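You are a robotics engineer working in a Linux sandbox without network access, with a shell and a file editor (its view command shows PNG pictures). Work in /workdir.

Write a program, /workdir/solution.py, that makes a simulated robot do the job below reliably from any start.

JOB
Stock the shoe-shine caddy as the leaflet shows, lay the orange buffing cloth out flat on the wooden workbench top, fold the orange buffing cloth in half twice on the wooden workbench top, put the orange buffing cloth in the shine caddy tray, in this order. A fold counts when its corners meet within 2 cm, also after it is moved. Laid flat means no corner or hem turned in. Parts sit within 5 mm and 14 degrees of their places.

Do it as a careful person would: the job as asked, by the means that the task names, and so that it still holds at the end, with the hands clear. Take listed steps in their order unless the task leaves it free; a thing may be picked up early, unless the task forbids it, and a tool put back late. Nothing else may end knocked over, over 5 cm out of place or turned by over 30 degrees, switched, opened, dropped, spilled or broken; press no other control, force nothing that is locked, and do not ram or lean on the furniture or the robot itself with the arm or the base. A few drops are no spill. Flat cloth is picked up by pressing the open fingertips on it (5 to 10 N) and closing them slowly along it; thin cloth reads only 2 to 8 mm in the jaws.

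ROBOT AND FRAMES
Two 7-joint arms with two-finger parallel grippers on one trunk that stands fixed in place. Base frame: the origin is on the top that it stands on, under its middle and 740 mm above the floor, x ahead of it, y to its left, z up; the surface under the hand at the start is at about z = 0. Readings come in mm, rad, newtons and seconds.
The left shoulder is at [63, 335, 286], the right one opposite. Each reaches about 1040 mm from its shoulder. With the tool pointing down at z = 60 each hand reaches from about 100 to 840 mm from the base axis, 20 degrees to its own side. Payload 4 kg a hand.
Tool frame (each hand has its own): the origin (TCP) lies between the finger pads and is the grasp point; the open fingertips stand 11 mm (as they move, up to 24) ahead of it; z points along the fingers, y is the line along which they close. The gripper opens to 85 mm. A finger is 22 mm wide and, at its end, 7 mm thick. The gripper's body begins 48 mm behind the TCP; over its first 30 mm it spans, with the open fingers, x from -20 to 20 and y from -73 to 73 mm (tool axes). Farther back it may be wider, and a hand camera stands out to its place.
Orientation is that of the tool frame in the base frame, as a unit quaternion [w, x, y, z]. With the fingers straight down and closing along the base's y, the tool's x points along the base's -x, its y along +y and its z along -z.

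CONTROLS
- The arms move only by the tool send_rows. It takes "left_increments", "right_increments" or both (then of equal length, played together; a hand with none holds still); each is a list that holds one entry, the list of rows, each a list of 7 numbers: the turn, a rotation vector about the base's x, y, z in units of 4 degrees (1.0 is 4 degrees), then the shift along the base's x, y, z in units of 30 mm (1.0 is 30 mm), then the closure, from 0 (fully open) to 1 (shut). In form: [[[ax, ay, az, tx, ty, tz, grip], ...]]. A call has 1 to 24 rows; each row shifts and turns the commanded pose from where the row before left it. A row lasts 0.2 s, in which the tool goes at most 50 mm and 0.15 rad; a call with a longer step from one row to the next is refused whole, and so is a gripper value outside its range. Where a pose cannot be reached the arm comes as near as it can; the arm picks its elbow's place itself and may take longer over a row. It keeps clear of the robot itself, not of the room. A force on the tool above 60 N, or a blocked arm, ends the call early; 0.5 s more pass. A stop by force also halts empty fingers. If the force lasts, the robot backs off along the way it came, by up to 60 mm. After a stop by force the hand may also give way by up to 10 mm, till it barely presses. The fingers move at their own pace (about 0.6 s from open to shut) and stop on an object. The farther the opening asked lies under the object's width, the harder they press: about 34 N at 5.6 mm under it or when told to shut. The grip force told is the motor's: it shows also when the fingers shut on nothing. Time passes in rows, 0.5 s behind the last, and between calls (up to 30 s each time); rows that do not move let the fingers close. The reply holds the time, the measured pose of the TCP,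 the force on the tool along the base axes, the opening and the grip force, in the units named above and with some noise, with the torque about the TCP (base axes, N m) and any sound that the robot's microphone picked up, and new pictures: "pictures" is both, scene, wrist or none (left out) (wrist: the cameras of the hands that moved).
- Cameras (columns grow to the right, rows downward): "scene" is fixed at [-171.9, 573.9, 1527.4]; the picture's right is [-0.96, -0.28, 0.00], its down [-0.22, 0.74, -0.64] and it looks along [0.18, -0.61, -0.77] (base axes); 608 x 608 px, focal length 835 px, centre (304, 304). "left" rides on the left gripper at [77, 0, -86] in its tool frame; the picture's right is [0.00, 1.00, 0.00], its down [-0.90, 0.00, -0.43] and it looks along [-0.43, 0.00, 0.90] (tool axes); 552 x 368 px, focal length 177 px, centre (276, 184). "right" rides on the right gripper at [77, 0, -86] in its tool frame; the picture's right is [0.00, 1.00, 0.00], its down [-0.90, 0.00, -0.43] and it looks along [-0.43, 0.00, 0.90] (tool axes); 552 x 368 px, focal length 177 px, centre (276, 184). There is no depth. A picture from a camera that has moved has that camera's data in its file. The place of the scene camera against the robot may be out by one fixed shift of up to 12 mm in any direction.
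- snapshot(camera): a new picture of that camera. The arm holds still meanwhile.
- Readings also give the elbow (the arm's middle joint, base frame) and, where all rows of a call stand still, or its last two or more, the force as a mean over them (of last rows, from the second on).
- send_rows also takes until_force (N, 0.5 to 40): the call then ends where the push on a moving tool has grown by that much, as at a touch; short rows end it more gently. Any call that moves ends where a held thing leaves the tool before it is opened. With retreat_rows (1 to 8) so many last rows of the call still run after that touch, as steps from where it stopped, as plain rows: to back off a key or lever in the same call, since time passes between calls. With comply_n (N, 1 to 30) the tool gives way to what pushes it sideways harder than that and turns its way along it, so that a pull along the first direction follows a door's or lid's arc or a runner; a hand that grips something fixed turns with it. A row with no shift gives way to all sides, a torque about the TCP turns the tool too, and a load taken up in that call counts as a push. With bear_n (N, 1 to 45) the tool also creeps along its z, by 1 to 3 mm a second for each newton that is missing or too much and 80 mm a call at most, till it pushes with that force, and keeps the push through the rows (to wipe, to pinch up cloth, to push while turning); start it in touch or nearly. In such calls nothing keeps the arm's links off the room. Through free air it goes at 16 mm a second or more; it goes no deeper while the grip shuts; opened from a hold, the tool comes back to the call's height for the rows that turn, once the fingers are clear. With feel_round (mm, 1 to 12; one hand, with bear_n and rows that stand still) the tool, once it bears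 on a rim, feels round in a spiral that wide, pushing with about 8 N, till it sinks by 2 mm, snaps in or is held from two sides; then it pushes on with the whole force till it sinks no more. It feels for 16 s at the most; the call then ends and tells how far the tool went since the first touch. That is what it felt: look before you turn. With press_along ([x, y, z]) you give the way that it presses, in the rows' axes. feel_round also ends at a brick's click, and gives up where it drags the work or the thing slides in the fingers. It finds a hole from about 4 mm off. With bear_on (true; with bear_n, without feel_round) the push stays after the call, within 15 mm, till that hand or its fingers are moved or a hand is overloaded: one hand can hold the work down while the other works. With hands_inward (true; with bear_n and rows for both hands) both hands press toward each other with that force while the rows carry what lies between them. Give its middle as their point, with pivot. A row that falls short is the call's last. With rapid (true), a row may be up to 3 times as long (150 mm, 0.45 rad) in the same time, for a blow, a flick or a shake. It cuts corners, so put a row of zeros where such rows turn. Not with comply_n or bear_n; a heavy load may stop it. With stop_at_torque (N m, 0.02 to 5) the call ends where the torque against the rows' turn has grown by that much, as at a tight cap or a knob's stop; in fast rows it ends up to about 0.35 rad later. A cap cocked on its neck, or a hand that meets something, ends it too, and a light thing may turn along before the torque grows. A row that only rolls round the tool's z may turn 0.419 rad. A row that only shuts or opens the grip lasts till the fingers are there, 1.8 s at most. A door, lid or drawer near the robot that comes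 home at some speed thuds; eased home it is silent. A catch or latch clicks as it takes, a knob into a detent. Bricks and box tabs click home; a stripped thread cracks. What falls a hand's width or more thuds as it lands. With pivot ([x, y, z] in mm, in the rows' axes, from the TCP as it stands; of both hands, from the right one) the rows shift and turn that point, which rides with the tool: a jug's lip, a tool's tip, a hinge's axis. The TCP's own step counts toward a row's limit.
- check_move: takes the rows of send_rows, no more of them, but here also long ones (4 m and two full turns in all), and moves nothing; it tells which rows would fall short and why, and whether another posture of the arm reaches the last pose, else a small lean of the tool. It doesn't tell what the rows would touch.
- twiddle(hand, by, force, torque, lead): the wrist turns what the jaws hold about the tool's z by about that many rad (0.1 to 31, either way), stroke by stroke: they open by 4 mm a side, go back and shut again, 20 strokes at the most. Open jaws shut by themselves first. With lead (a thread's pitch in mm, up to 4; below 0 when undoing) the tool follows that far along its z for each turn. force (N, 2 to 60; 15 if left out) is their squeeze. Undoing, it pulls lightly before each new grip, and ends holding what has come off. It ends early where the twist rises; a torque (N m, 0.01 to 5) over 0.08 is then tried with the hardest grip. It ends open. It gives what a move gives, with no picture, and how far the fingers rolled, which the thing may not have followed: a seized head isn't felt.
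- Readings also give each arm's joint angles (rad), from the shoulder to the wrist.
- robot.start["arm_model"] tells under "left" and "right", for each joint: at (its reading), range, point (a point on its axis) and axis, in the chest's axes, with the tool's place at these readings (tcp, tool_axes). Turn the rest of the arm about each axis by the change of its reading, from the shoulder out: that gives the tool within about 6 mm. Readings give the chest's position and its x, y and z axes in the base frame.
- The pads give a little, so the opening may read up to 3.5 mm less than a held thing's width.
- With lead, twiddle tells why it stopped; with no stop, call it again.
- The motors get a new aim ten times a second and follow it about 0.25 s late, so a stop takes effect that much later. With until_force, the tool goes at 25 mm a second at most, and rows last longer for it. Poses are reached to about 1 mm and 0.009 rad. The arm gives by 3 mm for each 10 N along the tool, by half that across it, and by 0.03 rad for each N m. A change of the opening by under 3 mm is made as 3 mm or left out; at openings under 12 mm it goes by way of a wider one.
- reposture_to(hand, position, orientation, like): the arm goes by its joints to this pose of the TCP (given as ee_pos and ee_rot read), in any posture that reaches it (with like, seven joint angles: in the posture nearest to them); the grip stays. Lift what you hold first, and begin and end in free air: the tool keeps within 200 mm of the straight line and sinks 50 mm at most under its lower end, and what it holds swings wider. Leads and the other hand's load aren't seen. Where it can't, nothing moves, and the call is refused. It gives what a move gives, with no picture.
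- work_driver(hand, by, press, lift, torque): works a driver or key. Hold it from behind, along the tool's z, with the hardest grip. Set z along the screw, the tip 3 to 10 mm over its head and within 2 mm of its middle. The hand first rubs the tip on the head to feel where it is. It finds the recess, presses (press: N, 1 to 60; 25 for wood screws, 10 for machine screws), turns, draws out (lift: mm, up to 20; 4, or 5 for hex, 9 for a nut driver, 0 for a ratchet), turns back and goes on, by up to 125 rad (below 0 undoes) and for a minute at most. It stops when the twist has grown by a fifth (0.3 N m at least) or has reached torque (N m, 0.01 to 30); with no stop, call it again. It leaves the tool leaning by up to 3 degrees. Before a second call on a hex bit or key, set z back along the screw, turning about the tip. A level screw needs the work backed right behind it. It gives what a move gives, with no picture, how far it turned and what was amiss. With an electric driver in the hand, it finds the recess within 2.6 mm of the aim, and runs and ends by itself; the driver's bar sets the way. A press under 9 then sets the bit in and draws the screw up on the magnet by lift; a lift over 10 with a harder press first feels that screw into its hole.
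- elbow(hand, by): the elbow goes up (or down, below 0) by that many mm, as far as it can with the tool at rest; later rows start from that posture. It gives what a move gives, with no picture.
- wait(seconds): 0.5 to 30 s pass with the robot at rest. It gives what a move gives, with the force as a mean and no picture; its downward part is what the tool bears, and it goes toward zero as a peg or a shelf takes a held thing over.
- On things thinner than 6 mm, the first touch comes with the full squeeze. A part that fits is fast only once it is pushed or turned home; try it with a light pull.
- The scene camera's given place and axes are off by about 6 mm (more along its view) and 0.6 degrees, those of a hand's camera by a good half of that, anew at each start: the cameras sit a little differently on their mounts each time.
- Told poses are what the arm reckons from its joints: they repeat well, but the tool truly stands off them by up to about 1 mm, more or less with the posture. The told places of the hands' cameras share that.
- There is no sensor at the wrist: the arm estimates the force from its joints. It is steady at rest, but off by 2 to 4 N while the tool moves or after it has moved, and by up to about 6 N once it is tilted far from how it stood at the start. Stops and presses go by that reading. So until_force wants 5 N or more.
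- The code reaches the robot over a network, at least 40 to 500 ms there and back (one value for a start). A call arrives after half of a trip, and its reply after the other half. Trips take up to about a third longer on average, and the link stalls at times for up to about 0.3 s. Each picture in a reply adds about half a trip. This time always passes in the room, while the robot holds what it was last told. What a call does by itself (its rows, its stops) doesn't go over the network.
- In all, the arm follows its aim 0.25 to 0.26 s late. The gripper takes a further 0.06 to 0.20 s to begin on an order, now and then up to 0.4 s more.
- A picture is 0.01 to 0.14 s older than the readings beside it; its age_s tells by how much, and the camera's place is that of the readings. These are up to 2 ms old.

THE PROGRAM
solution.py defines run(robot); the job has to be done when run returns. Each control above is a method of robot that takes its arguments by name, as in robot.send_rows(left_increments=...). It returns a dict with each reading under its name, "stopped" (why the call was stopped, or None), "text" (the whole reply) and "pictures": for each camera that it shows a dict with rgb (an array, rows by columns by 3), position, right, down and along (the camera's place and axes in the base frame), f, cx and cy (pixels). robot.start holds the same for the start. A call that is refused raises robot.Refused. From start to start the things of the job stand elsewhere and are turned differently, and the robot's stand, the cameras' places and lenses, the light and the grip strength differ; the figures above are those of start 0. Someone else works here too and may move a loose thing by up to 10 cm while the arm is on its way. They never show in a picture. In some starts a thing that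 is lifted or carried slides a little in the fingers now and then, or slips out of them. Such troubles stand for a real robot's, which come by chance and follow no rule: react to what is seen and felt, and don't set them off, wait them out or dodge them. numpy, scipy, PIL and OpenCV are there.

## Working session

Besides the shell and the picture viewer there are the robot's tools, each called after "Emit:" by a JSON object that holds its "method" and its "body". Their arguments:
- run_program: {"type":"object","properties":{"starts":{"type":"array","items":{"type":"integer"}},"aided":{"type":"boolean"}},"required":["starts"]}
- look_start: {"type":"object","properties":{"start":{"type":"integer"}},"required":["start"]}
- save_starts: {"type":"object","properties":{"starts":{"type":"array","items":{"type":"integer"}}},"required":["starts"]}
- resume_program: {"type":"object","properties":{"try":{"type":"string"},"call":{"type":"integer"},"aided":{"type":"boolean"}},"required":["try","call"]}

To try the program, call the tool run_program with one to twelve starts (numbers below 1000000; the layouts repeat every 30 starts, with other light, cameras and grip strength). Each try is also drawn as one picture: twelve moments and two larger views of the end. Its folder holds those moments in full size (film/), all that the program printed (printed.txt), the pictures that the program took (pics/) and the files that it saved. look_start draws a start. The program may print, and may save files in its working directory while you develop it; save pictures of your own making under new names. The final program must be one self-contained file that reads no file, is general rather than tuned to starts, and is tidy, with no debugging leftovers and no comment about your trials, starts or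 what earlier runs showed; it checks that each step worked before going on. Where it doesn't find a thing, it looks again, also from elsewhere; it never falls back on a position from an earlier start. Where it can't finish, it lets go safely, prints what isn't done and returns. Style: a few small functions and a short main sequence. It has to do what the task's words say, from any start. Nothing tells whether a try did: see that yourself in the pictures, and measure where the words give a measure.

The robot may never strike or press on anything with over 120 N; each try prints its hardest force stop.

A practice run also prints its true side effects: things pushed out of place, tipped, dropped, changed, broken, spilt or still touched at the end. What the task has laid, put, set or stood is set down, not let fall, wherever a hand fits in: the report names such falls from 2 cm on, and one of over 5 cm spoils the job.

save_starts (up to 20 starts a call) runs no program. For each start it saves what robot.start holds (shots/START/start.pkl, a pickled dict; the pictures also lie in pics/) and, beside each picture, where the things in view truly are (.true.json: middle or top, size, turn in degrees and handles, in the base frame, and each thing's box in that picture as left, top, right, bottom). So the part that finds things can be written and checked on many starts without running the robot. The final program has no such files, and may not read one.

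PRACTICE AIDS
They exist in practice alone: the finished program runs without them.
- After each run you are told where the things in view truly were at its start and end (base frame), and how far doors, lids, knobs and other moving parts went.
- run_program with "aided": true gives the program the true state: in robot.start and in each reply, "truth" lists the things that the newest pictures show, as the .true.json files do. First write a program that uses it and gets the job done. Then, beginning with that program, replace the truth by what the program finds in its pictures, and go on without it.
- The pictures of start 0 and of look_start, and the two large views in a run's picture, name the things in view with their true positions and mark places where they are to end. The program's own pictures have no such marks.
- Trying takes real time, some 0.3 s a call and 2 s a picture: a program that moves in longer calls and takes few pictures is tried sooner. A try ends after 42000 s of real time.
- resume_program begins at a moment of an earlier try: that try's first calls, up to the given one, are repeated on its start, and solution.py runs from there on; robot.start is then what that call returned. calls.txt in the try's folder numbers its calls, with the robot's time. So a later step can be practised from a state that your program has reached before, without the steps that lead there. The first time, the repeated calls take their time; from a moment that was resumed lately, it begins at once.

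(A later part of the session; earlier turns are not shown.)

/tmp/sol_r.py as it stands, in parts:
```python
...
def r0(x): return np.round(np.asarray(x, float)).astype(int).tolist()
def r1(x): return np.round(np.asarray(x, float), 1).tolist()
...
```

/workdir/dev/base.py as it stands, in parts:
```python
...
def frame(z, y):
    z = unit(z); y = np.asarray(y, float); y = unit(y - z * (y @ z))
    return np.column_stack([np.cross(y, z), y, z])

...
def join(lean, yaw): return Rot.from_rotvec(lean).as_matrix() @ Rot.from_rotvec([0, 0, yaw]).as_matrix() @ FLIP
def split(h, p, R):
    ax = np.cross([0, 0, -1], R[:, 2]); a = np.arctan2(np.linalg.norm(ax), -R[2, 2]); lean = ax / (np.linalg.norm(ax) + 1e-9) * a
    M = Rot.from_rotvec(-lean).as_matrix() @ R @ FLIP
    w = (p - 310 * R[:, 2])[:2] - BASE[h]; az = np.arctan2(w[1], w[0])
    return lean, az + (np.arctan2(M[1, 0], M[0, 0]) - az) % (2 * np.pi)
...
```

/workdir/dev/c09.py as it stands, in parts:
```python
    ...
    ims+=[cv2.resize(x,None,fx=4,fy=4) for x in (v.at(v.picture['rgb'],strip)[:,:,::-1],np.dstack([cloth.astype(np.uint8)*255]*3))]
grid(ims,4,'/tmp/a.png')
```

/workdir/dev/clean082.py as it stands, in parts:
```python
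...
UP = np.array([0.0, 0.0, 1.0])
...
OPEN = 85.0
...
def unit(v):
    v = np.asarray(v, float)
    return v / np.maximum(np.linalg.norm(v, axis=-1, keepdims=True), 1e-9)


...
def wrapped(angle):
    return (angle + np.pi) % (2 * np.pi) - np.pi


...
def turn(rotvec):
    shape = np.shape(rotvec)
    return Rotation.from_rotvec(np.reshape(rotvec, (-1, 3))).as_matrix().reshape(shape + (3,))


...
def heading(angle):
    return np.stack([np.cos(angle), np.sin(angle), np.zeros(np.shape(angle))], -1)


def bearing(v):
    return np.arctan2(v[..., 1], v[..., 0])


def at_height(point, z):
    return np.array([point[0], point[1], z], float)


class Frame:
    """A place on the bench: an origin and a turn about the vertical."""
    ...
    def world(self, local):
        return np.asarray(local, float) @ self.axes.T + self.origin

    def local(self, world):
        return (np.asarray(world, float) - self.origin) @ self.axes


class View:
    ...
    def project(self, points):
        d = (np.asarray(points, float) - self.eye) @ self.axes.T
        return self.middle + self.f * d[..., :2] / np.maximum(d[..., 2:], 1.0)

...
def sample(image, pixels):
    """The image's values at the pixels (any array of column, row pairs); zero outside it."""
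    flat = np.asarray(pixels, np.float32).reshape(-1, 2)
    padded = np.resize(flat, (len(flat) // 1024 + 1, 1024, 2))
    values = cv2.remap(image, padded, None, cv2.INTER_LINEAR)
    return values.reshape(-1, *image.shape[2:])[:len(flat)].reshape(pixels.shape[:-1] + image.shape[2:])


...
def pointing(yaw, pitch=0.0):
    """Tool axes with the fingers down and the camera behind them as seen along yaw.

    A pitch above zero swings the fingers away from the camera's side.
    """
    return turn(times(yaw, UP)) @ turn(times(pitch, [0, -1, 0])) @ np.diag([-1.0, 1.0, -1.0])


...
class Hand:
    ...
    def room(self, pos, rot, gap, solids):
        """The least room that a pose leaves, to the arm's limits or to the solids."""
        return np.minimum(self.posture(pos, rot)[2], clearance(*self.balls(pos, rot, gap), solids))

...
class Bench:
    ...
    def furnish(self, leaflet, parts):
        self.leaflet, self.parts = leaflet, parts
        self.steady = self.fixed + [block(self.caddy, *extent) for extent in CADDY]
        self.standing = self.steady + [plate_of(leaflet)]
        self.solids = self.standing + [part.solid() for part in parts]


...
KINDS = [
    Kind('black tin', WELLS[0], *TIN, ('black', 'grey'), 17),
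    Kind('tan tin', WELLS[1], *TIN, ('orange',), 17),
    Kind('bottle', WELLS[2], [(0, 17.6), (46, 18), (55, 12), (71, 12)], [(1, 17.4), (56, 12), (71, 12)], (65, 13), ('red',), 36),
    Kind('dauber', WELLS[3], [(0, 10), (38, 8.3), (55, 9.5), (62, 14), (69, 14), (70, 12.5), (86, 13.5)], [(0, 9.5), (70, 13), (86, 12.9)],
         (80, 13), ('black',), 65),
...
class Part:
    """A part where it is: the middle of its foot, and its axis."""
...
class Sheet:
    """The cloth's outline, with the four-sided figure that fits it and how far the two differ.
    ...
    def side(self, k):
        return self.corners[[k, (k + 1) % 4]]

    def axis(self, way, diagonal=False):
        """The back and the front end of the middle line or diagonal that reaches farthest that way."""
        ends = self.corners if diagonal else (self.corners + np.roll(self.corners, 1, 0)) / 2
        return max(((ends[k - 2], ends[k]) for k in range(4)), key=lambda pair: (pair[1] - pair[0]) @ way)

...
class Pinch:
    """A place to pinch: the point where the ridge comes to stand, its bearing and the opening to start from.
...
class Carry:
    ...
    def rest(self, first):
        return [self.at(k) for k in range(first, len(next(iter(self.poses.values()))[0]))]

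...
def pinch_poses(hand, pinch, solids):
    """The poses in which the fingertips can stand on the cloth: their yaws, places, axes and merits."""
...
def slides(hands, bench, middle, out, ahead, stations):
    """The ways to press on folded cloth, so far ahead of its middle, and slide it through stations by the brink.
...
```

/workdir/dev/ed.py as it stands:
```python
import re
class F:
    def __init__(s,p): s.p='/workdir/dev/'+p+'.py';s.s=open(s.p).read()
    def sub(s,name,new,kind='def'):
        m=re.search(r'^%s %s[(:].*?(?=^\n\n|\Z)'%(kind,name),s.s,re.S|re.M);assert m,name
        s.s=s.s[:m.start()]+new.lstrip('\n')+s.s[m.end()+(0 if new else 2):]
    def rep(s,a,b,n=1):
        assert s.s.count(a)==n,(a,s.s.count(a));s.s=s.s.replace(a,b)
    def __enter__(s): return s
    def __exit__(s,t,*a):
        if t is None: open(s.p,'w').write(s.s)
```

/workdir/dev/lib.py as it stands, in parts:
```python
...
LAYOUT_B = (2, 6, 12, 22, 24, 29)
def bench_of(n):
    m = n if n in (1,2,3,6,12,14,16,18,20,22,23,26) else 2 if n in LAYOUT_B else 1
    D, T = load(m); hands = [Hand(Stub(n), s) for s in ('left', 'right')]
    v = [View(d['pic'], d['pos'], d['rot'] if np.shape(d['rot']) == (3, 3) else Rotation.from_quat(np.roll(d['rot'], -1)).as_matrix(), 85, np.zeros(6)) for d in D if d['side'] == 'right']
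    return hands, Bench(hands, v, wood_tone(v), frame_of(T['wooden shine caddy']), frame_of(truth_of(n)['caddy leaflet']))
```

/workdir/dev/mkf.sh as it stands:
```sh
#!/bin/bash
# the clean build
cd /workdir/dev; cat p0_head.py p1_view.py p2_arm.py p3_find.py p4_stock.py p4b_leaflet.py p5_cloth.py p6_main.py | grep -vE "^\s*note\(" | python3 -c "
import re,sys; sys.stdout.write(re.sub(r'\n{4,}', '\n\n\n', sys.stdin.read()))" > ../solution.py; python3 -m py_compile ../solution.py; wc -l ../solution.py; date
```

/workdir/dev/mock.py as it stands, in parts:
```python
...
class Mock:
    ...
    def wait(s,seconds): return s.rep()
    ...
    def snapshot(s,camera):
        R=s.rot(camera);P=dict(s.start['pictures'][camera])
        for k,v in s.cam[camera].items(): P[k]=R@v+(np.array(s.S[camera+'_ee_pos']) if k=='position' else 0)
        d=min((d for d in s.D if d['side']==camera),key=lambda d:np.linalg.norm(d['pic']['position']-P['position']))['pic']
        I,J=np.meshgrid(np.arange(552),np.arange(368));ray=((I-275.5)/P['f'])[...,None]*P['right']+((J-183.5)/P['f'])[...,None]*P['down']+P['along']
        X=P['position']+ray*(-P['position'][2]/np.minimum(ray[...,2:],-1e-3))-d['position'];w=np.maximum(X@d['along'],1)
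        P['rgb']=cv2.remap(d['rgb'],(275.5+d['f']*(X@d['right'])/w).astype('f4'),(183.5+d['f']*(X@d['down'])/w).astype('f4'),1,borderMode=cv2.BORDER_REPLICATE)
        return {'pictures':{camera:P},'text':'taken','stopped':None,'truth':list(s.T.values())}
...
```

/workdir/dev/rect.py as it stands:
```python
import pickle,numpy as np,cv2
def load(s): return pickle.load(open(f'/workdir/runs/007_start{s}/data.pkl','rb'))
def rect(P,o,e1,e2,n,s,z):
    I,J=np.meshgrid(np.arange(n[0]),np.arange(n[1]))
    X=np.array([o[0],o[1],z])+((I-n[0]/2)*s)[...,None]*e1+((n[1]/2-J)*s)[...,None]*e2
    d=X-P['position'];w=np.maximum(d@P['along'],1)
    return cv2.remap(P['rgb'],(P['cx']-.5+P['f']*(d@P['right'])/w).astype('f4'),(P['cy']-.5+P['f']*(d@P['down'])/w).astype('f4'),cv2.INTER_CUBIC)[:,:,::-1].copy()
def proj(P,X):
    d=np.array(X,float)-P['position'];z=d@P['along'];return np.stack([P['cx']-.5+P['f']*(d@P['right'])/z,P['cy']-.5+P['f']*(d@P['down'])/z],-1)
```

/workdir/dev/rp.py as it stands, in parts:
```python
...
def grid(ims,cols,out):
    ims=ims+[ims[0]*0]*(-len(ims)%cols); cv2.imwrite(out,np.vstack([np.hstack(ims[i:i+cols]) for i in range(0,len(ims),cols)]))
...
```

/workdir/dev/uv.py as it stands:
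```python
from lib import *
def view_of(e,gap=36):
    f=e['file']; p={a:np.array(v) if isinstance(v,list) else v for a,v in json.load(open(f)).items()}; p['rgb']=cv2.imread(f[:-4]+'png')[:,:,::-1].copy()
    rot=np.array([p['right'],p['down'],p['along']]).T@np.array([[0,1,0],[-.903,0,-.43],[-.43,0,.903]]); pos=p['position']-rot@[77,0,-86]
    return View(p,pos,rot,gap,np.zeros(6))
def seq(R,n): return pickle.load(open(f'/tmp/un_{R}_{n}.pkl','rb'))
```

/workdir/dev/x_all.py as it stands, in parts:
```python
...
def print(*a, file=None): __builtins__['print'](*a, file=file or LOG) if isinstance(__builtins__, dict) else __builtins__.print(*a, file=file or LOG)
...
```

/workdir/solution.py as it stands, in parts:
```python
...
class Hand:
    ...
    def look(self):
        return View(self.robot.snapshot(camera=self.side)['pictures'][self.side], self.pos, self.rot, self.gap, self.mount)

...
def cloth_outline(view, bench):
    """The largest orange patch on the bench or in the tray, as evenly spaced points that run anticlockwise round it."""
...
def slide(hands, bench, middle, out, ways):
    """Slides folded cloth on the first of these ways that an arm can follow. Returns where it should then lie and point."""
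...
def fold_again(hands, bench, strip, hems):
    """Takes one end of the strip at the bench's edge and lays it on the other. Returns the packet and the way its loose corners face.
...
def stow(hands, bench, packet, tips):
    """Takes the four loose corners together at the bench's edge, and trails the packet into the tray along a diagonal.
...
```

```bash
cd /workdir/dev; cat > c11.py <<'E'
from rp import *
from uv import seq,view_of
def work(R,n,idx):
    D=seq(R,n); ims=[]
    for j in idx:
        e=D[j]; v=view_of(e); S=Sheet(e['ring']); N=380; s=1.0 if S.sides.max()>220 else .6
        I,J=np.meshgrid(np.arange(N),np.arange(N)); X=np.stack([(I-N/2)*s,(N/2-J)*s,I*0],-1)@turn(UP*(np.pi/4*(n%30 in LAYOUT_B))).T+S.middle
        im=sample(v.picture['rgb'],v.project(X))[:,:,::-1].copy(); cv2.putText(im,f'{n}:{j} c{e["call"]}',(3,15),0,.5,(255,255,255),1); ims.append(im)
        print(n,j,e['call'],r0(S.sides),r0(S.blunt),r0(S.ragged))
    return ims
ims=[]
for a in sys.argv[2:]:
    n,idx=a.split(':'); ims+=work(sys.argv[1],int(n),[int(k) for k in idx.split(',')])
grid(ims,5,'/tmp/a.png')
E
python3 c11.py 082 122:45,46,48,49,-1 114:16,17,19,20,23 114:89,90,92,93,96 114:187,188,190,191,-1
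```

```text
122 45 1114 [291, 315, 296, 315] [6, 5, 7, 4] [5, 5, 4, 4]
122 46 1137 [143, 319, 150, 320] [5, 2, 1, 6] [3, 3, 3, 4]
122 48 1164 [146, 306, 148, 313] [7, 10, 3, 5] [7, 7, 2, 4]
122 49 1179 [152, 160, 151, 160] [5, 3, 4, 3] [3, 2, 3, 2]
122 -1 1244 [153, 145, 160, 148] [3, 2, 3, 4] [3, 2, 2, 3]
114 16 610 [310, 290, 315, 297] [0, 6, 7, 6] [4, 4, 4, 3]
114 17 628 [155, 298, 161, 295] [1, 6, 8, 3] [4, 5, 5, 1]
114 19 655 [158, 283, 157, 293] [5, 5, 6, 4] [3, 4, 3, 4]
114 20 669 [163, 151, 154, 150] [3, 3, 3, 3] [2, 2, 2, 2]
114 23 715 [149, 153, 151, 161] [4, 4, 4, 4] [2, 3, 2, 2]
114 89 1911 [291, 315, 295, 309] [1, 4, 5, 3] [2, 3, 3, 2]
114 90 1929 [143, 321, 150, 317] [1, 9, 5, 3] [6, 6, 3, 2]
114 92 1956 [146, 310, 147, 316] [5, 6, 3, 2] [4, 4, 2, 3]
114 93 1970 [146, 305, 147, 316] [4, 6, 4, 2] [4, 5, 2, 3]
114 96 2016 [160, 146, 159, 149] [4, 5, 3, 3] [4, 2, 1, 2]
114 187 3674 [292, 311, 290, 315] [4, 2, 3, 2] [3, 3, 3, 2]
114 188 3692 [143, 315, 146, 318] [2, 4, 5, 1] [2, 4, 2, 5]
114 190 3719 [145, 310, 143, 302] [7, 7, 6, 3] [6, 6, 4, 5]
114 191 3733 [152, 158, 148, 162] [4, 5, 3, 4] [3, 3, 2, 3]
114 -1 3798 [141, 154, 150, 158] [3, 1, 10, 7] [2, 7, 6, 4]
```

View /tmp/a.png

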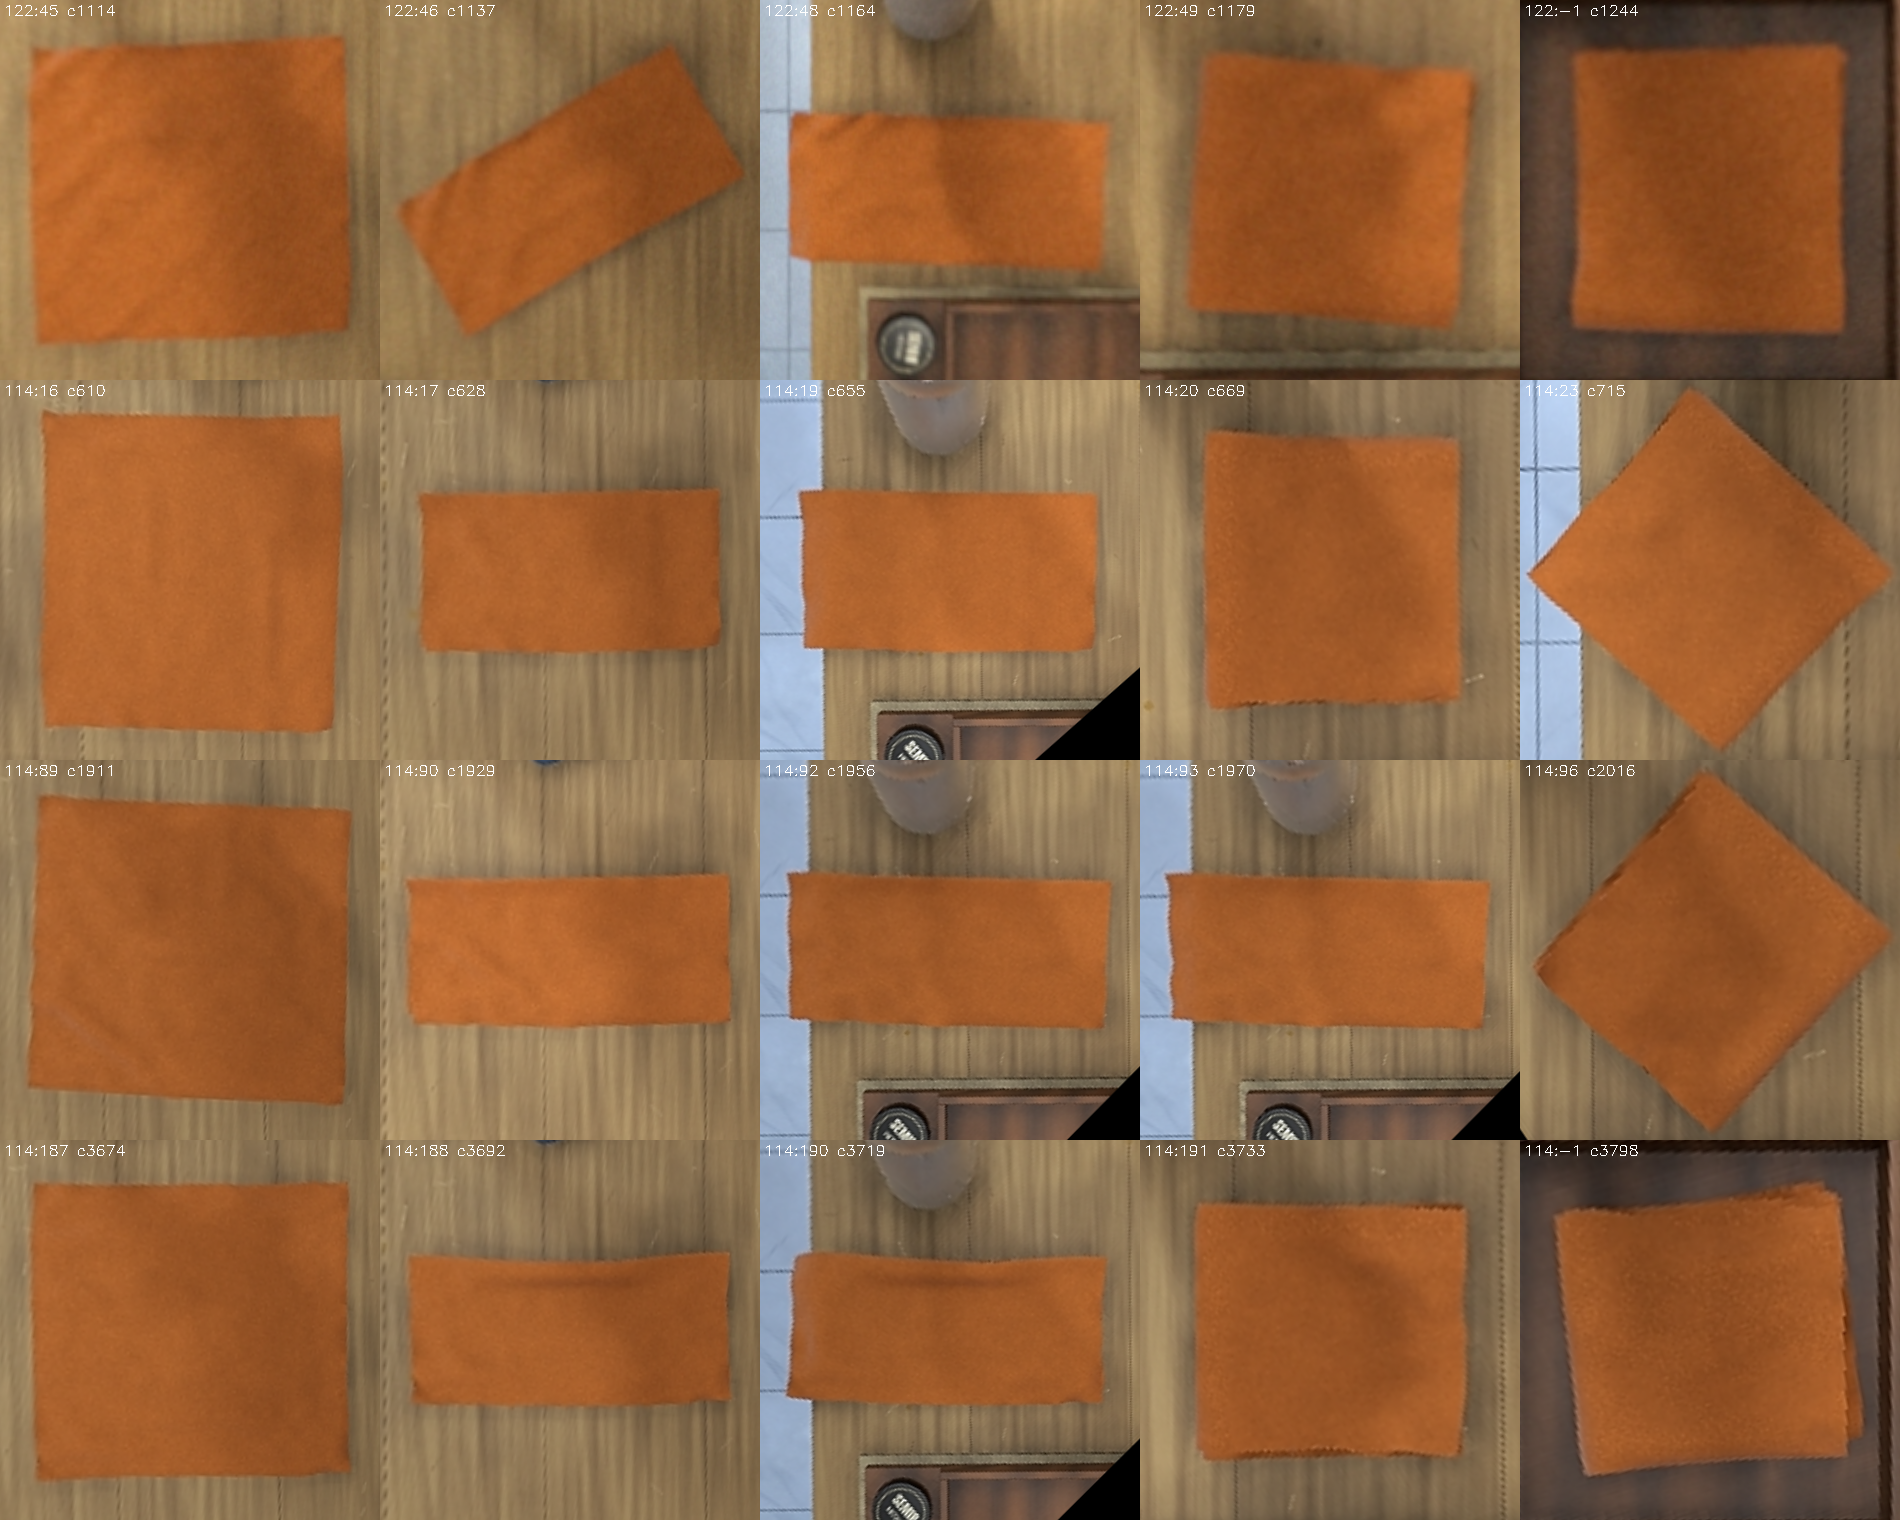

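```bash
cd /workdir/dev; for n in 115 116 118 119; do (timeout 100 python3 un1.py 082 $n >/dev/null 2>&1 &); done; for n in 121 123; do timeout 100 python3 un1.py 082 $n >/dev/null; done; sleep 2; cat > c12.py <<'E'
from rp import *
from uv import seq
true={'071':{75:31,79:29,83:22,85:21},'072':{93:37,90:25,95:21,96:22},'077':{101:27,104:23,108:40,109:40,112:40},'082':{114:24,122:27}}
for R in true:
    for f in sorted(glob.glob(f'/tmp/un_{R}_*.pkl')):
        n=int(f[:-4].split('_')[-1]); D=pickle.load(open(f,'rb'))
        if n in (81,89,98,113) or not D: continue
        hands,b=bench_of(2 if n%30 in LAYOUT_B else 1) if 0 else (0,0)
        tray=np.array([436,-533] if n%30 in LAYOUT_B else [181,-535])
        E=[e for e in D if np.linalg.norm(e['ring'].mean(0)[:2]-tray)<40 and abs(e['h']-400)<8]
        if not E: continue
        S=Sheet(E[-1]['ring']); print(R,n,'B' if n%30 in LAYOUT_B else 'A',true[R].get(n,'ok'),r0(S.sides),r1(S.blunt.max()),r1(S.ragged.max()))
for n in (114,116,117,120,122):
    D=pickle.load(open(f'/tmp/un_082_{n}.pkl','rb'))
    print(n,[(i,e['call'],round(e['t']),D[i+1]['kinds']) for i,e in enumerate(D[:-1]) if e['h']<450 and D[i+1]['h']>510])
E
timeout 100 python3 c12.py; cd ..; grep -l "at grip" runs/*/printed.txt | wc -l; grep -h "at grip" runs/081*/printed.txt runs/079*/printed.txt | cut -c1-200 | head; grep -n "'at'" dev/x_*.py dev/dbg*.py 2>/dev/null | head -5
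```

```text
071 75 A 31 [148, 144, 152, 136] 5.8 3.5
071 76 A ok [152, 147, 153, 143] 3.9 2.5
071 77 A ok [156, 146, 158, 143] 5.9 3.9
071 78 A ok [155, 150, 149, 142] 10.1 6.2
071 79 A 29 [152, 144, 151, 142] 3.0 1.8
071 80 A ok [151, 145, 150, 139] 4.6 2.9
071 82 B ok [144, 150, 145, 156] 4.2 2.5
071 83 A 22 [147, 144, 153, 143] 9.4 7.2
071 84 B ok [154, 141, 157, 143] 6.7 5.4
071 85 A 21 [154, 137, 154, 144] 4.8 3.1
071 86 A ok [147, 148, 153, 142] 6.0 4.3
072 87 A ok [156, 140, 156, 143] 4.7 3.2
072 88 A ok [157, 154, 149, 145] 7.8 4.9
072 90 A 25 [142, 155, 143, 151] 3.8 2.4
072 91 A ok [148, 137, 147, 144] 4.7 2.8
072 92 B ok [142, 148, 147, 157] 6.9 5.4
072 93 A 37 [144, 155, 143, 152] 6.0 4.0
072 94 A ok [156, 139, 150, 140] 4.6 3.1
072 95 A 21 [146, 160, 144, 160] 3.9 2.5
072 96 B 22 [153, 147, 162, 141] 8.2 5.0
072 97 A ok [144, 158, 149, 154] 5.3 3.4
077 101 A 27 [153, 136, 156, 148] 7.1 5.0
077 102 B ok [153, 141, 148, 141] 4.7 2.9
077 103 A ok [144, 157, 148, 156] 4.3 2.4
077 104 A 23 [146, 155, 144, 152] 4.3 2.5
077 105 A ok [152, 145, 158, 141] 5.3 3.1
077 106 A ok [157, 147, 159, 145] 3.8 2.6
077 107 A ok [144, 154, 141, 152] 4.5 2.5
077 108 A 40 [139, 155, 143, 150] 6.8 4.4
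077 109 A 40 [158, 143, 152, 147] 4.4 3.1
077 110 A ok [145, 141, 140, 154] 7.0 4.4
077 111 A ok [153, 137, 155, 144] 3.8 2.6
077 112 B 40 [143, 153, 141, 158] 8.6 5.6
082 114 B 24 [141, 154, 150, 158] 9.6 6.6
082 115 A ok [145, 155, 138, 153] 4.2 4.7
082 116 A ok [157, 147, 157, 140] 4.1 2.8
082 117 A ok [143, 153, 142, 150] 5.2 3.3
082 118 A ok [135, 152, 144, 145] 6.2 3.6
082 119 B ok [147, 152, 144, 153] 3.4 2.0
082 120 A ok [144, 155, 143, 154] 5.9 4.1
082 121 A ok [146, 156, 143, 151] 4.4 3.1
082 122 B 27 [153, 145, 160, 148] 3.9 3.3
082 123 A ok [142, 156, 141, 146] 6.1 3.5
114 [(0, 244, 482, 'r'), (23, 715, 1611, 'rcssssssssrssssr'), (48, 1159, 2694, 'r'), (71, 1592, 3707, 'r'), (97, 2030, 4795, 'rcssssssssrssssr'), (122, 2440, 5903, 'rcssssssssrssssr'), (170, 3400, 8371, 'rcssssssssrssssr')]
116 [(22, 626, 1478, 'rcssssssrrssrssssr')]
117 [(17, 569, 1455, 'sr'), (31, 789, 2053, 'rcsssssssrssssr')]
120 [(36, 959, 2382, 'rcsssssssrssssr'), (70, 1679, 4271, 'sr')]
122 [(0, 315, 734, 'r'), (25, 700, 1861, 'rcssssssssrssssr')]
0
dev/x_note.py:27:    if tag == 'at':
dev/x_note.py:28:        h = CTX['hands'][1]; v = h.look(); K = true_cloth()[1]; DATA.append(dict(tag='at', stage=x, t=spy.t, K=K, views=[keep(v)]))
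```

```bash
cd /workdir/dev; cat > c13.py <<'E'
from lib import *
hands,b=bench_of(2)
b.furnish(Frame(*b.frame.world([170,345,0])[:2],b.frame.yaw),[Part(k,b.caddy.world(k.well),UP) for k in KINDS])
left=hands[0]
rests = [(at_height(left.shoulder + 320 * heading(angle), 430), pointing(angle + 2.17)) for angle in np.radians([-90, -60, -30])]
left.rest = max(rests, key=lambda rest: 20 * min(left.room(*rest, OPEN, b.solids), 10) + min(np.linalg.norm((rest[0] - place)[:2]) for place in (b.brink.origin, b.middle)))
D=pickle.load(open('/tmp/un_082_114.pkl','rb'))
for j in (20,71,94):
  S=Sheet(D[j]['ring']); print(j,r0(b.brink.local(S.corners)[:,:2]),r0(S.blunt))
  for hs in (1,-1):
    back,front=S.axis(b.brink.axes@[-1,hs,0],True); out=unit(front-back); m=(back+front)/2; angle=wrapped(b.brink.yaw-bearing(out)); halt=b.brink.local(m)[0]
    print(' hs',hs,r0(b.brink.local(m)),round(angle,2),[[ (list(c.poses)[0].side[0],round(c.merit)) for c in slides(hands,b,m,out,0,[(min(halt,l),0,s*angle)])][:2] for s in (1,.5) for l in (-180,-260,-340)])
    p=Pinch(m,bearing(out)+np.pi/2,70,level=4); print('   poses',[len(pinch_poses(h,p,b.solids)[0]) for h in hands])
for n,js in ((114,(19,47,70,93,118,166,190)),(122,(21,48)),(119,range(30))):
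  D=pickle.load(open(f'/tmp/un_082_{n}.pkl','rb'))
  for j in js:
    if j+1<len(D):
      S,P=Sheet(D[j]['ring']),Sheet(D[j+1]['ring'])
      if S.share>.4 and P.share<.3 and D[j+1]['h']<450:
        Q=Sheet(D[j+2]['ring']); print(n,j,'strip y',r0(b.brink.local(S.middle)[1]),r0(S.sides),r0(P.sides),r0(b.brink.local(P.middle)[:2]))
E
timeout 200 python3 c13.py; sed -n '1590,1600p' ../runs/082_start114/calls.txt; cat ../runs/0[4-7]*/printed.txt | grep -E "^ *at" | grep grip | cut -c1-160 | tail -50
```

```text
20 [[-125, -85], [-127, 78], [-277, 75], [-276, -80]] [3, 3, 3, 3]
 hs 1 [-201, -5, 3] -2.33 [[], [], [], [], [('l', 30), ('l', 15)], [('l', 35), ('l', 24)]]
   poses [6, 4]
 hs -1 [-201, -1, 3] 2.33 [[], [], [('r', 4), ('r', 4)], [('r', 5), ('r', 5)], [('r', 27), ('r', 20)], [('r', 27), ('r', 20)]]
   poses [0, 6]
71 [[-127, -74], [-151, 77], [-303, 58], [-288, -85]] [4, 3, 2, 3]
 hs 1 [-215, -8, 3] -2.5 [[], [], [], [], [], []]
   poses [3, 4]
 hs -1 [-219, -4, 3] 2.27 [[], [], [('r', 11), ('r', 11)], [('r', 16), ('r', 10)], [('r', 30), ('r', 20)], [('r', 30), ('r', 30)]]
   poses [0, 6]
94 [[-134, -76], [-133, 74], [-295, 74], [-293, -72]] [3, 4, 7, 2]
 hs 1 [-214, -1, 3] -2.4 [[], [], [], [], [('l', 25), ('l', 13)], [('l', 28), ('l', 17)]]
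   poses [6, 4]
 hs -1 [-213, 1, 3] 2.4 [[], [], [('r', 13), ('r', 6)], [('r', 11), ('r', -8)], [('r', 30), ('r', 18)], [('r', 32), ('r', 30)]]
   poses [0, 4]
114 19 strip y 1 [158, 283, 157, 293] [163, 151, 154, 150] [-200, -3]
114 47 strip y -3 [156, 289, 153, 293] [163, 135, 156, 142] [-202, -8]
114 70 strip y 3 [145, 306, 146, 306] [153, 154, 144, 161] [-216, -6]
114 93 strip y 1 [146, 305, 147, 316] [149, 162, 145, 160] [-213, 0]
114 118 strip y 3 [154, 287, 159, 288] [162, 149, 155, 146] [-195, -4]
114 166 strip y 6 [160, 294, 154, 291] [161, 145, 156, 147] [-199, -1]
114 190 strip y 7 [145, 310, 143, 302] [152, 158, 148, 162] [-209, 2]
122 21 strip y 2 [149, 302, 145, 302] [155, 148, 146, 161] [-213, 0]
122 48 strip y 28 [146, 306, 148, 313] [152, 160, 151, 160] [-220, 32]
119 15 strip y 0 [146, 303, 144, 306] [149, 161, 144, 160] [-214, -4]
1590 3703.6 s send_rows
1591 3706.6 s reposture_to
1592 3706.7 s snapshot
1593 3708.2 s send_rows
1594 3717.5 s reposture_to
1595 3718.4 s send_rows
1596 3718.5 s snapshot
1597 3719.4 s send_rows
1598 3723.5 s reposture_to
1599 3724.4 s send_rows
1600 3724.5 s snapshot
```

```bash
cd /workdir/dev; cat mkres.py; cat x_f2c.py; tail -12 ../runs/081*/solution.py; tail -12 /tmp/base108.py | cut -c1-200; cat ../runs/081*/printed.txt; sed -n 27,32p x_note.py | cut -c1-260; grep -h "grip" ../runs/0[45679]*/printed.txt | cut -c1-150 | tail -40
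```

```text
# mkres.py RUN N tail : clean build + embedded survey + tail (defines trial(hands, bench))
from rp import *
import zlib,base64,subprocess
run,n,tail=sys.argv[1],int(sys.argv[2]),sys.argv[3]
V,hands,b=surveyed(run,n); F=lambda f:[*map(float,f.origin[:2]),float(f.yaw)]
d=dict(model=Stub(n).start['arm_model'],mount=V.mount,wood=b.wood,caddy=F(b.caddy),brink=F(b.brink),leaflet=F(b.leaflet),top=b.top,middle=b.middle,fixed=[(s.centre,s.half,s.axes) if isinstance(s,Solid) else s.nearness>999 for s in b.fixed])
subprocess.run(['bash','mkf.sh'])
open('../solution.py','a').write('''
def run(robot):
    import zlib, base64, pickle
    d = pickle.loads(zlib.decompress(base64.b64decode(%r)))
    class R:
        start = {'arm_model': d['model'], **robot.start, **robot.wait(seconds=0.5)}
        def __getattr__(s, k): return getattr(robot, k)
    hands = [Hand(R(), s) for s in ('left', 'right')]; hands[1].mount = d['mount']; b = Bench.__new__(Bench)
    b.wood, b.caddy, b.brink, b.top, b.middle = d['wood'], Frame(*d['caddy']), Frame(*d['brink']), d['top'], d['middle']; b.frame = b.caddy
    b.fixed = [Solid(*s) if isinstance(s, tuple) else Heap(s) for s in d['fixed']]; b.home = Frame(*d['leaflet'])
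    for h in hands: h.opening, h.walls = (h.gap if h.gap > 20 else 0), b.fixed[-4:]
    b.furnish(Frame(*b.caddy.world([170, 345, 0])[:2], b.caddy.yaw), [Part(k, b.caddy.world(k.well), UP) for k in KINDS])
    trial(hands, b)
'''%base64.b64encode(zlib.compress(pickle.dumps(d)))+open(tail+'.py').read())

FR = Frame(-64.3, -164.6, -3.130)
def true(hand, tag, frame=FR):
    rep = hand.robot.snapshot(camera='scene'); t = [x for x in rep.get('truth') or [] if 'buffing' in x['name']]
    if not t: t = [x for x in hand.robot.snapshot(camera='right').get('truth') or [] if 'buffing' in x['name']]
    k = [v for key, v in t[0].items() if 'own_corners' in key][0] if t else None
    print(tag, frame.local(hand.pos + 24 * hand.rot[:, 2]).round().astype(int).tolist(), k and frame.local(k).round().astype(int).tolist(), hand.gap)
_b2b, _slip = bring_to_brink, slip_out
def bring_to_brink(*a, **k): return _b2b(*a, **k) if k else (FR, 273.4, 21.0)
def slip_out(hand, solids): true(hand, 'laid'); _slip(hand, solids); true(hand, 'free')
def low_views(hands, bench):
    packet = find_cloth(hands, bench, bench.caddy.world(TRAY), 400); k = (packet.corners @ [1, 1, 0]).argmax()
    frame = Frame(*packet.corners[k, :2], bearing(packet.corners[k] - packet.middle))
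    for p, yaw, pitch in (([-90, 0, 88], 0, .45), ([-60, 0, 70], 0, .6), ([0, -70, 80], np.pi / 2, .6)):
        look_from(hands[1], frame.world(p), frame.yaw + yaw, bench.solids + [hands[0].at_rest()], pitch=pitch); true(hands[1], 'low', frame)
        look_from(hands[1], frame.world(p), frame.yaw + yaw, bench.solids + [hands[0].at_rest()], pitch=pitch); true(hands[1], 'low', frame)
_follow = follow
def follow(hand, poses, **k):
    if hand.opening: return _follow(hand, poses, **k)
    _follow(hand, poses[:7], **k); true(hand, 'way'); hand.look()
    for p in poses[7:]: _follow(hand, [p], **k); true(hand, 'way'); hand.look()
    return True
def trial(hands, bench):
    hands[0].rest = hands[0].pos, hands[0].rot
    rows = np.add(TAKING + FOLDING + [(21 - 273.4 - 7, 2, 15, -0.8)], [0, 34, 0, 0]); P = np.where(rows[:, 2] > 80, 0.03, 0.015)
    take_by_faces(hands[1], [rolled(FR, rows, 1, 11 * P)], bench.solids); _slip(hands[1], bench.solids)
    packet = find_cloth(hands, bench, FR.world([75 - 273, 0, 0]), 300); true(hands[1], 'end'); print(FR.local(packet.corners).round(), packet.blunt.round())
def run(robot):
    import zlib, base64, pickle
    d = pickle.loads(zlib.decompress(base64.b64decode(b'eJzt23+U5Xdd3/HdbH7AIR5TtEiEc+QA0pUaGoQieDAzEnGSrkloCqkQQtjNTpjFkA3JpiQ2aA4IMbp6oEzAIFVCfxx+H1oqHn7IjOhppU0x0vBLVCyggQohwqliK9DZuTPJ+4bsvucTsn2x
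    class R:
        start = {'arm_model': d['model'], **robot.start, **robot.wait(seconds=0.5)}
        def __getattr__(s, k): return getattr(robot, k)
    hands = [Hand(R(), s) for s in ('left', 'right')]; hands[1].mount = d['mount']; b = Bench.__new__(Bench)
    b.wood, b.caddy, b.brink, b.top, b.middle = d['wood'], Frame(*d['caddy']), Frame(*d['brink']), d['top'], d['middle']; b.frame = b.caddy
    b.fixed = [Solid(*s) if isinstance(s, tuple) else Heap(s) for s in d['fixed']]; b.home = Frame(*d['leaflet'])
    for h in hands: h.opening, h.walls = (h.gap if h.gap > 20 else 0), b.fixed[-4:]
    b.furnish(Frame(*b.caddy.world([170, 345, 0])[:2], b.caddy.yaw), [Part(k, b.caddy.world(k.well), UP) for k in KINDS])
    trial(hands, b)
way [-150, 35, 29] [[-163, 74, 44], [-275, 75, 1], [-276, 77, 9], [-177, 61, 17]] 2.3
way [-260, 36, 15] [[-271, 77, 32], [-277, 75, 1], [-279, 76, 7], [-279, 74, 9]] 2.3
end [-229, 81, 190] [[-276, 78, 17], [-277, 75, 1], [-278, 76, 2], [-279, 75, 4]] 16.0
[[-132.  -73.    3.]
 [-135.   90.    3.]
 [-281.   78.    3.]
 [-277.  -79.    3.]] [2. 7. 4. 5.]
    if tag == 'at':
        h = CTX['hands'][1]; v = h.look(); K = true_cloth()[1]; DATA.append(dict(tag='at', stage=x, t=spy.t, K=K, views=[keep(v)]))
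        return log('  at', x, r0(more[0].local(h.pos + 24 * h.rot[:, 2])), r0(more[0].local(K)), spread_of(K), h.gap)
    if tag == 'wipe':
        inward, h, n = more; v = h.look() if n else None; c, K = true_cloth(); j = np.linalg.norm(K - x, axis=1).argmin(); q = K[j] - at_height(x, 0)
        DATA.append(dict(tag='wipe%d' % n, t=spy.t, K=K, corner=x, inward=inward, views=[keep(v)] if n else [])); CTX.setdefault('w', []).append(r0([q @ inward, q @ np.cross(UP, inward), q[2]]))
  grip True 53.5 [  91.1 -889.4   13. ] [1.4 0.  1. ]
  grip True 61.2 [ 114.  -894.    28.7] [-1.2 -0.9  2.6]
  grip True 53.2 [ 114.1 -894.    27.7] [1.  0.9 0.1]
  grip True 61.2 [ 113.9 -894.2   12.2] [-4.6 -0.3  1.4]
```

Emit:
{"method": "save_starts", "body": {"starts": [114]}}

```text
shots/114: start.pkl, pics/000_scene.true.json, pics/000_right.true.json, pics/000_left.true.json
```

```bash
cd /workdir/dev; python3 - <<'E'
from ed import F
with F('p5_cloth') as f:
    f.rep("PATIENCE = 9000 ", "PATIENCE = 14000 ")
    f.rep("for share in (1, 0.5) for limit", "for share in (1, 0.5, 0.25) for limit")
    f.rep("22, 11, 14, 12), 'the cloth does not lie neatly", "22, 11, 8, 8), 'the cloth does not lie neatly")
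with F('p6_main') as f:
    f.rep("for _ in range(8):", "for _ in range(14):")
E
cat > x_gap.py <<'E'

B = []
FOUR_LAYERS = 2.0, 9.0
def true(hand, tag):
    frame = B[0].brink
    rep = hand.robot.snapshot(camera='right'); t = [x for x in rep.get('truth') or [] if 'buffing' in x['name']]
    if not t: t = [x for x in hand.robot.snapshot(camera='scene').get('truth') or [] if 'buffing' in x['name']]
    k = [v for key, v in t[0].items() if 'own_corners' in key][0] if t else None
    print(tag, frame.local(hand.pos + 24 * hand.rot[:, 2]).round().astype(int).tolist(), k and frame.local(k).round().astype(int).tolist(), hand.gap, rep.get('right_grasp_force'), hand.rot[:, 2].round(2).tolist())
_follow, _grip, _cu, _find = follow, grip, close_upward, find_cloth
def follow(hand, poses, **k): r = _follow(hand, poses, **k); true(hand, 'f%d' % len(poses)); return r
def close_upward(hand): r = _cu(hand); true(hand, 'loose'); return r
def grip(hands, opening, *a, **k):
    r = _grip(hands, opening, *a, **k)
    if opening == 0: true(hands[0], 'shut'); print('force', hands[0].robot.wait(seconds=0.5).get('right_grasp_force'))
    return r
def find_cloth(hands, *a): r = _find(hands, *a); true(hands[1], 'look'); return r
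def trial(hands, bench):
    B.append(bench); left, brink = hands[0], bench.brink
    bench.brink = Frame(*brink.world([brink.local(np.array([410, -283, 0.]))[0] + 400, 0, 0])[:2], brink.yaw); print(brink.local(bench.brink.origin))
    rests = [(at_height(left.shoulder + 320 * heading(angle), 430), pointing(angle + 2.17)) for angle in np.radians([-90, -60, -30])]
    left.rest = max(rests, key=lambda rest: 20 * min(left.room(*rest, OPEN, bench.solids), 10) + min(np.linalg.norm((rest[0] - place)[:2]) for place in (brink.origin, bench.middle)))
    try:
        strip = Sheet(cloth_outline(hands[1].look(), bench))
        stow(hands, bench, *fold_again(hands, bench, strip, bench.brink.axes[:, 1]))
    except Unfinished as e: print('unfinished', e)
E
timeout 200 python3 mkres.py 082 114 x_gap; python3 -m py_compile ../solution.py; sed -n '654,657p' ../runs/082_start114/calls.txt
sed -i 's/for s in (1,.5) for l/for s in (.25,) for l/' c13.py; timeout 100 python3 c13.py | head -10; python3 - <<'E'
from lib import *
h,b=bench_of(2); print(b.brink.local(np.array([410,-283,0.])))
E
```

```text
2049 ../solution.py
654 1473.7 s reposture_to
655 1473.8 s snapshot
656 1477.2 s reposture_to
657 1477.4 s check_move
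20 [[-125, -85], [-127, 78], [-277, 75], [-276, -80]] [3, 3, 3, 3]
 hs 1 [-201, -5, 3] -2.33 [[('l', 25), ('l', 25)], [('l', 35), ('l', 24)], [('l', 35), ('l', 24)]]
   poses [6, 4]
 hs -1 [-201, -1, 3] 2.33 [[('r', 27), ('r', 20)], [('r', 27), ('r', 20)], [('r', 27), ('r', 20)]]
   poses [0, 6]
71 [[-127, -74], [-151, 77], [-303, 58], [-288, -85]] [4, 3, 2, 3]
 hs 1 [-215, -8, 3] -2.5 [[], [], []]
   poses [3, 4]
 hs -1 [-219, -4, 3] 2.27 [[('r', 30), ('r', 20)], [('r', 30), ('r', 28)], [('r', 30), ('r', 30)]]
   poses [0, 6]
[-398.10111781   47.54563517    0.        ]
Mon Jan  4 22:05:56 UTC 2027
```

```bash
cd /workdir/dev; head -7 c13.py > c14.py; cat >> c14.py <<'E'
S=Sheet(D[71]['ring']); back,front=S.axis(b.brink.axes@[-1,1,0],True); m0=(back+front)/2
for da in (0,.1,.2):
 for dy in (0,-10):
  out=turn(UP*da)@unit(front-back); m=m0+dy*b.brink.axes[:,1]; angle=wrapped(b.brink.yaw-bearing(out)); halt=b.brink.local(m)[0]
  print(da,dy,{(s,a):[''.join(sorted({list(c.poses)[0].side[0] for c in slides(hands,b,m,out,a,[(min(halt,l),0,s*angle)])})) for l in (-180,-260,-340)] for s,a in ((.5,0),(.5,20),(0,0),(-.25,0))})
E
timeout 100 python3 c14.py
```

```text
0 0 {(0.5, 0): ['', '', ''], (0.5, 20): ['', '', 'l'], (0, 0): ['r', 'r', 'r'], (-0.25, 0): ['r', 'r', 'r']}
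0 -10 {(0.5, 0): ['', '', ''], (0.5, 20): ['', '', 'l'], (0, 0): ['r', 'r', 'r'], (-0.25, 0): ['r', 'r', 'r']}
0.1 0 {(0.5, 0): ['', '', ''], (0.5, 20): ['', '', ''], (0, 0): ['r', 'r', 'r'], (-0.25, 0): ['r', 'r', 'r']}
0.1 -10 {(0.5, 0): ['', '', ''], (0.5, 20): ['', '', ''], (0, 0): ['r', 'r', 'r'], (-0.25, 0): ['r', 'r', 'r']}
0.2 0 {(0.5, 0): ['', '', ''], (0.5, 20): ['', '', ''], (0, 0): ['r', 'r', 'r'], (-0.25, 0): ['r', 'r', 'r']}
0.2 -10 {(0.5, 0): ['', '', ''], (0.5, 20): ['', '', ''], (0, 0): ['r', 'r', 'r'], (-0.25, 0): ['r', 'r', 'r']}
```

```bash
cd /workdir/dev; python3 - <<'E'
from ed import F
with F('p5_cloth') as f:
    f.rep("for share in (1, 0.5, 0.25) for limit", "for share in (1, 0.5) for limit")
    f.rep("moved, turned = slide(hands, bench, middle, out, ways)", "moved, turned = slide(hands, bench, middle, out, ways + [(0, [(-320, aside, 0)])])")
E
sed -i 's/m=m0+dy\*b.brink.axes\[:,1\]/m=b.brink.world([-320,dy,3])/; s/((.5,0),(.5,20),(0,0),(-.25,0))/((1,0),(.5,0))/' c14.py; timeout 100 python3 c14.py; tail -3 ../solution.py | cut -c1-120
```

```text
0 0 {(1, 0): ['lr', 'lr', 'lr'], (0.5, 0): ['lr', 'lr', 'lr']}
0 -10 {(1, 0): ['lr', 'lr', 'lr'], (0.5, 0): ['lr', 'lr', 'lr']}
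0.1 0 {(1, 0): ['lr', 'lr', 'lr'], (0.5, 0): ['lr', 'lr', 'lr']}
0.1 -10 {(1, 0): ['lr', 'lr', 'lr'], (0.5, 0): ['lr', 'lr', 'lr']}
0.2 0 {(1, 0): ['lr', 'lr', 'lr'], (0.5, 0): ['lr', 'lr', 'lr']}
0.2 -10 {(1, 0): ['lr', 'lr', 'lr'], (0.5, 0): ['lr', 'lr', 'lr']}
        strip = Sheet(cloth_outline(hands[1].look(), bench))
        stow(hands, bench, *fold_again(hands, bench, strip, bench.brink.axes[:, 1]))
    except Unfinished as e: print('unfinished', e)
```

Emit:
{"method": "resume_program", "body": {"try": "082_start114", "call": 655, "aided": true}}

```text
start 114: the program ran to its end; ended at 1532 s after 39 calls; force stops 0; side effects: none; picture: runs/084_start114/film.png
truly, at the start (base frame, mm): black polish tin middle [497.0, -811.0, 21.0], turned -48.0 degrees; tan polish tin middle [581.0, -752.0, 12.0], turned 31.0 degrees; leather cream bottle middle [569.0, -624.0, 48.0], turned -92.0 degrees; polish dauber middle [644.0, -629.0, 55.0], turned -121.0 degrees; orange buffing cloth middle [237.0, -191.0, 21.0], its own corners [[175.0, -187.0, 1.0], [172.0, -270.0, 18.0], [278.0, -135.0, 1.0], [237.0, -92.0, 2.0]], 22% lying open; wooden workbench top top [410.0, -283.0, 0.0], turned -45.0 degrees; shine caddy tray top [436.0, -533.0, 18.0], turned -45.0 degrees; wooden shine caddy middle [410.0, -559.0, 28.0], turned -45.0 degrees; caddy leaflet middle [472.0, -170.0, 133.0], turned -47.0 degrees; shining board middle [449.0, -598.0, 6.0], turned -45.0 degrees
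truly, at the end (base frame, mm): black polish tin middle [279.0, -583.0, 30.0], turned -5.0 degrees; tan polish tin middle [325.0, -629.0, 30.0], turned -19.0 degrees; leather cream bottle middle [363.0, -668.0, 54.0], turned -111.0 degrees; polish dauber middle [394.0, -697.0, 61.0], turned -141.0 degrees; orange buffing cloth middle [237.0, -387.0, 5.0], its own corners [[334.0, -393.0, 1.0], [343.0, -385.0, 6.0], [335.0, -391.0, 23.0], [334.0, -396.0, 1.0]], 27% lying open; wooden workbench top top [410.0, -283.0, 0.0], turned -45.0 degrees; shine caddy tray top [436.0, -533.0, 18.0], turned -45.0 degrees; wooden shine caddy middle [410.0, -559.0, 28.0], turned -45.0 degrees; blue work t-shirt middle [169.0, 159.0, 44.0], its own corners (two of the hem, then the upper outer ends) [[108.0, 87.0, 4.0], [163.0, 180.0, 2.0], [203.0, 11.0, 12.0], [78.0, 152.0, 1.0]], the middle of its top edge [270.0, 214.0, 4.0], 12% lying open
[ 5.03133047e+00 -9.33577784e-15  0.00000000e+00]
look [-103, -56, 358] [[-261, 73, 2], [23, 71, -13], [12, 68, -27], [-259, 74, 1]] 70.4 None [-0.0, 0.22, -0.98]
f2 [65, 27, 4] [[-261, 73, 2], [23, 71, -13], [12, 68, -27], [-259, 74, 1]] 85.1 None [0.68, 0.72, -0.17]
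f1 [-14, 27, 4] [[-261, 73, 2], [23, 71, -13], [12, 68, -27], [-259, 74, 1]] 85.1 None [0.67, 0.72, -0.17]
loose [5, 27, 4] [[-261, 73, 2], [27, 67, -4], [15, 54, -24], [-259, 74, 1]] 18.0 None [0.67, 0.72, -0.18]
f1 [7, 27, 4] [[-261, 73, 2], [27, 67, -6], [18, 56, -23], [-259, 74, 1]] 18.0 None [0.67, 0.72, -0.17]
shut [6, 27, 4] [[-261, 73, 2], [29, 69, 5], [21, 58, -8], [-259, 74, 1]] 2.3 None [0.67, 0.72, -0.17]
force 34.4
f8 [-255, 30, 15] [[-268, 71, 1], [-273, 73, 26], [-256, 64, 32], [-266, 74, 1]] 2.3 None [-0.55, -0.47, -0.69]
look [-247, -30, 290] [[-268, 72, 1], [-280, 73, 6], [-271, 71, 23], [-266, 74, 1]] 15.7 None [0.0, -0.0, -1.0]
unfinished the corners of the second fold do not meet
```

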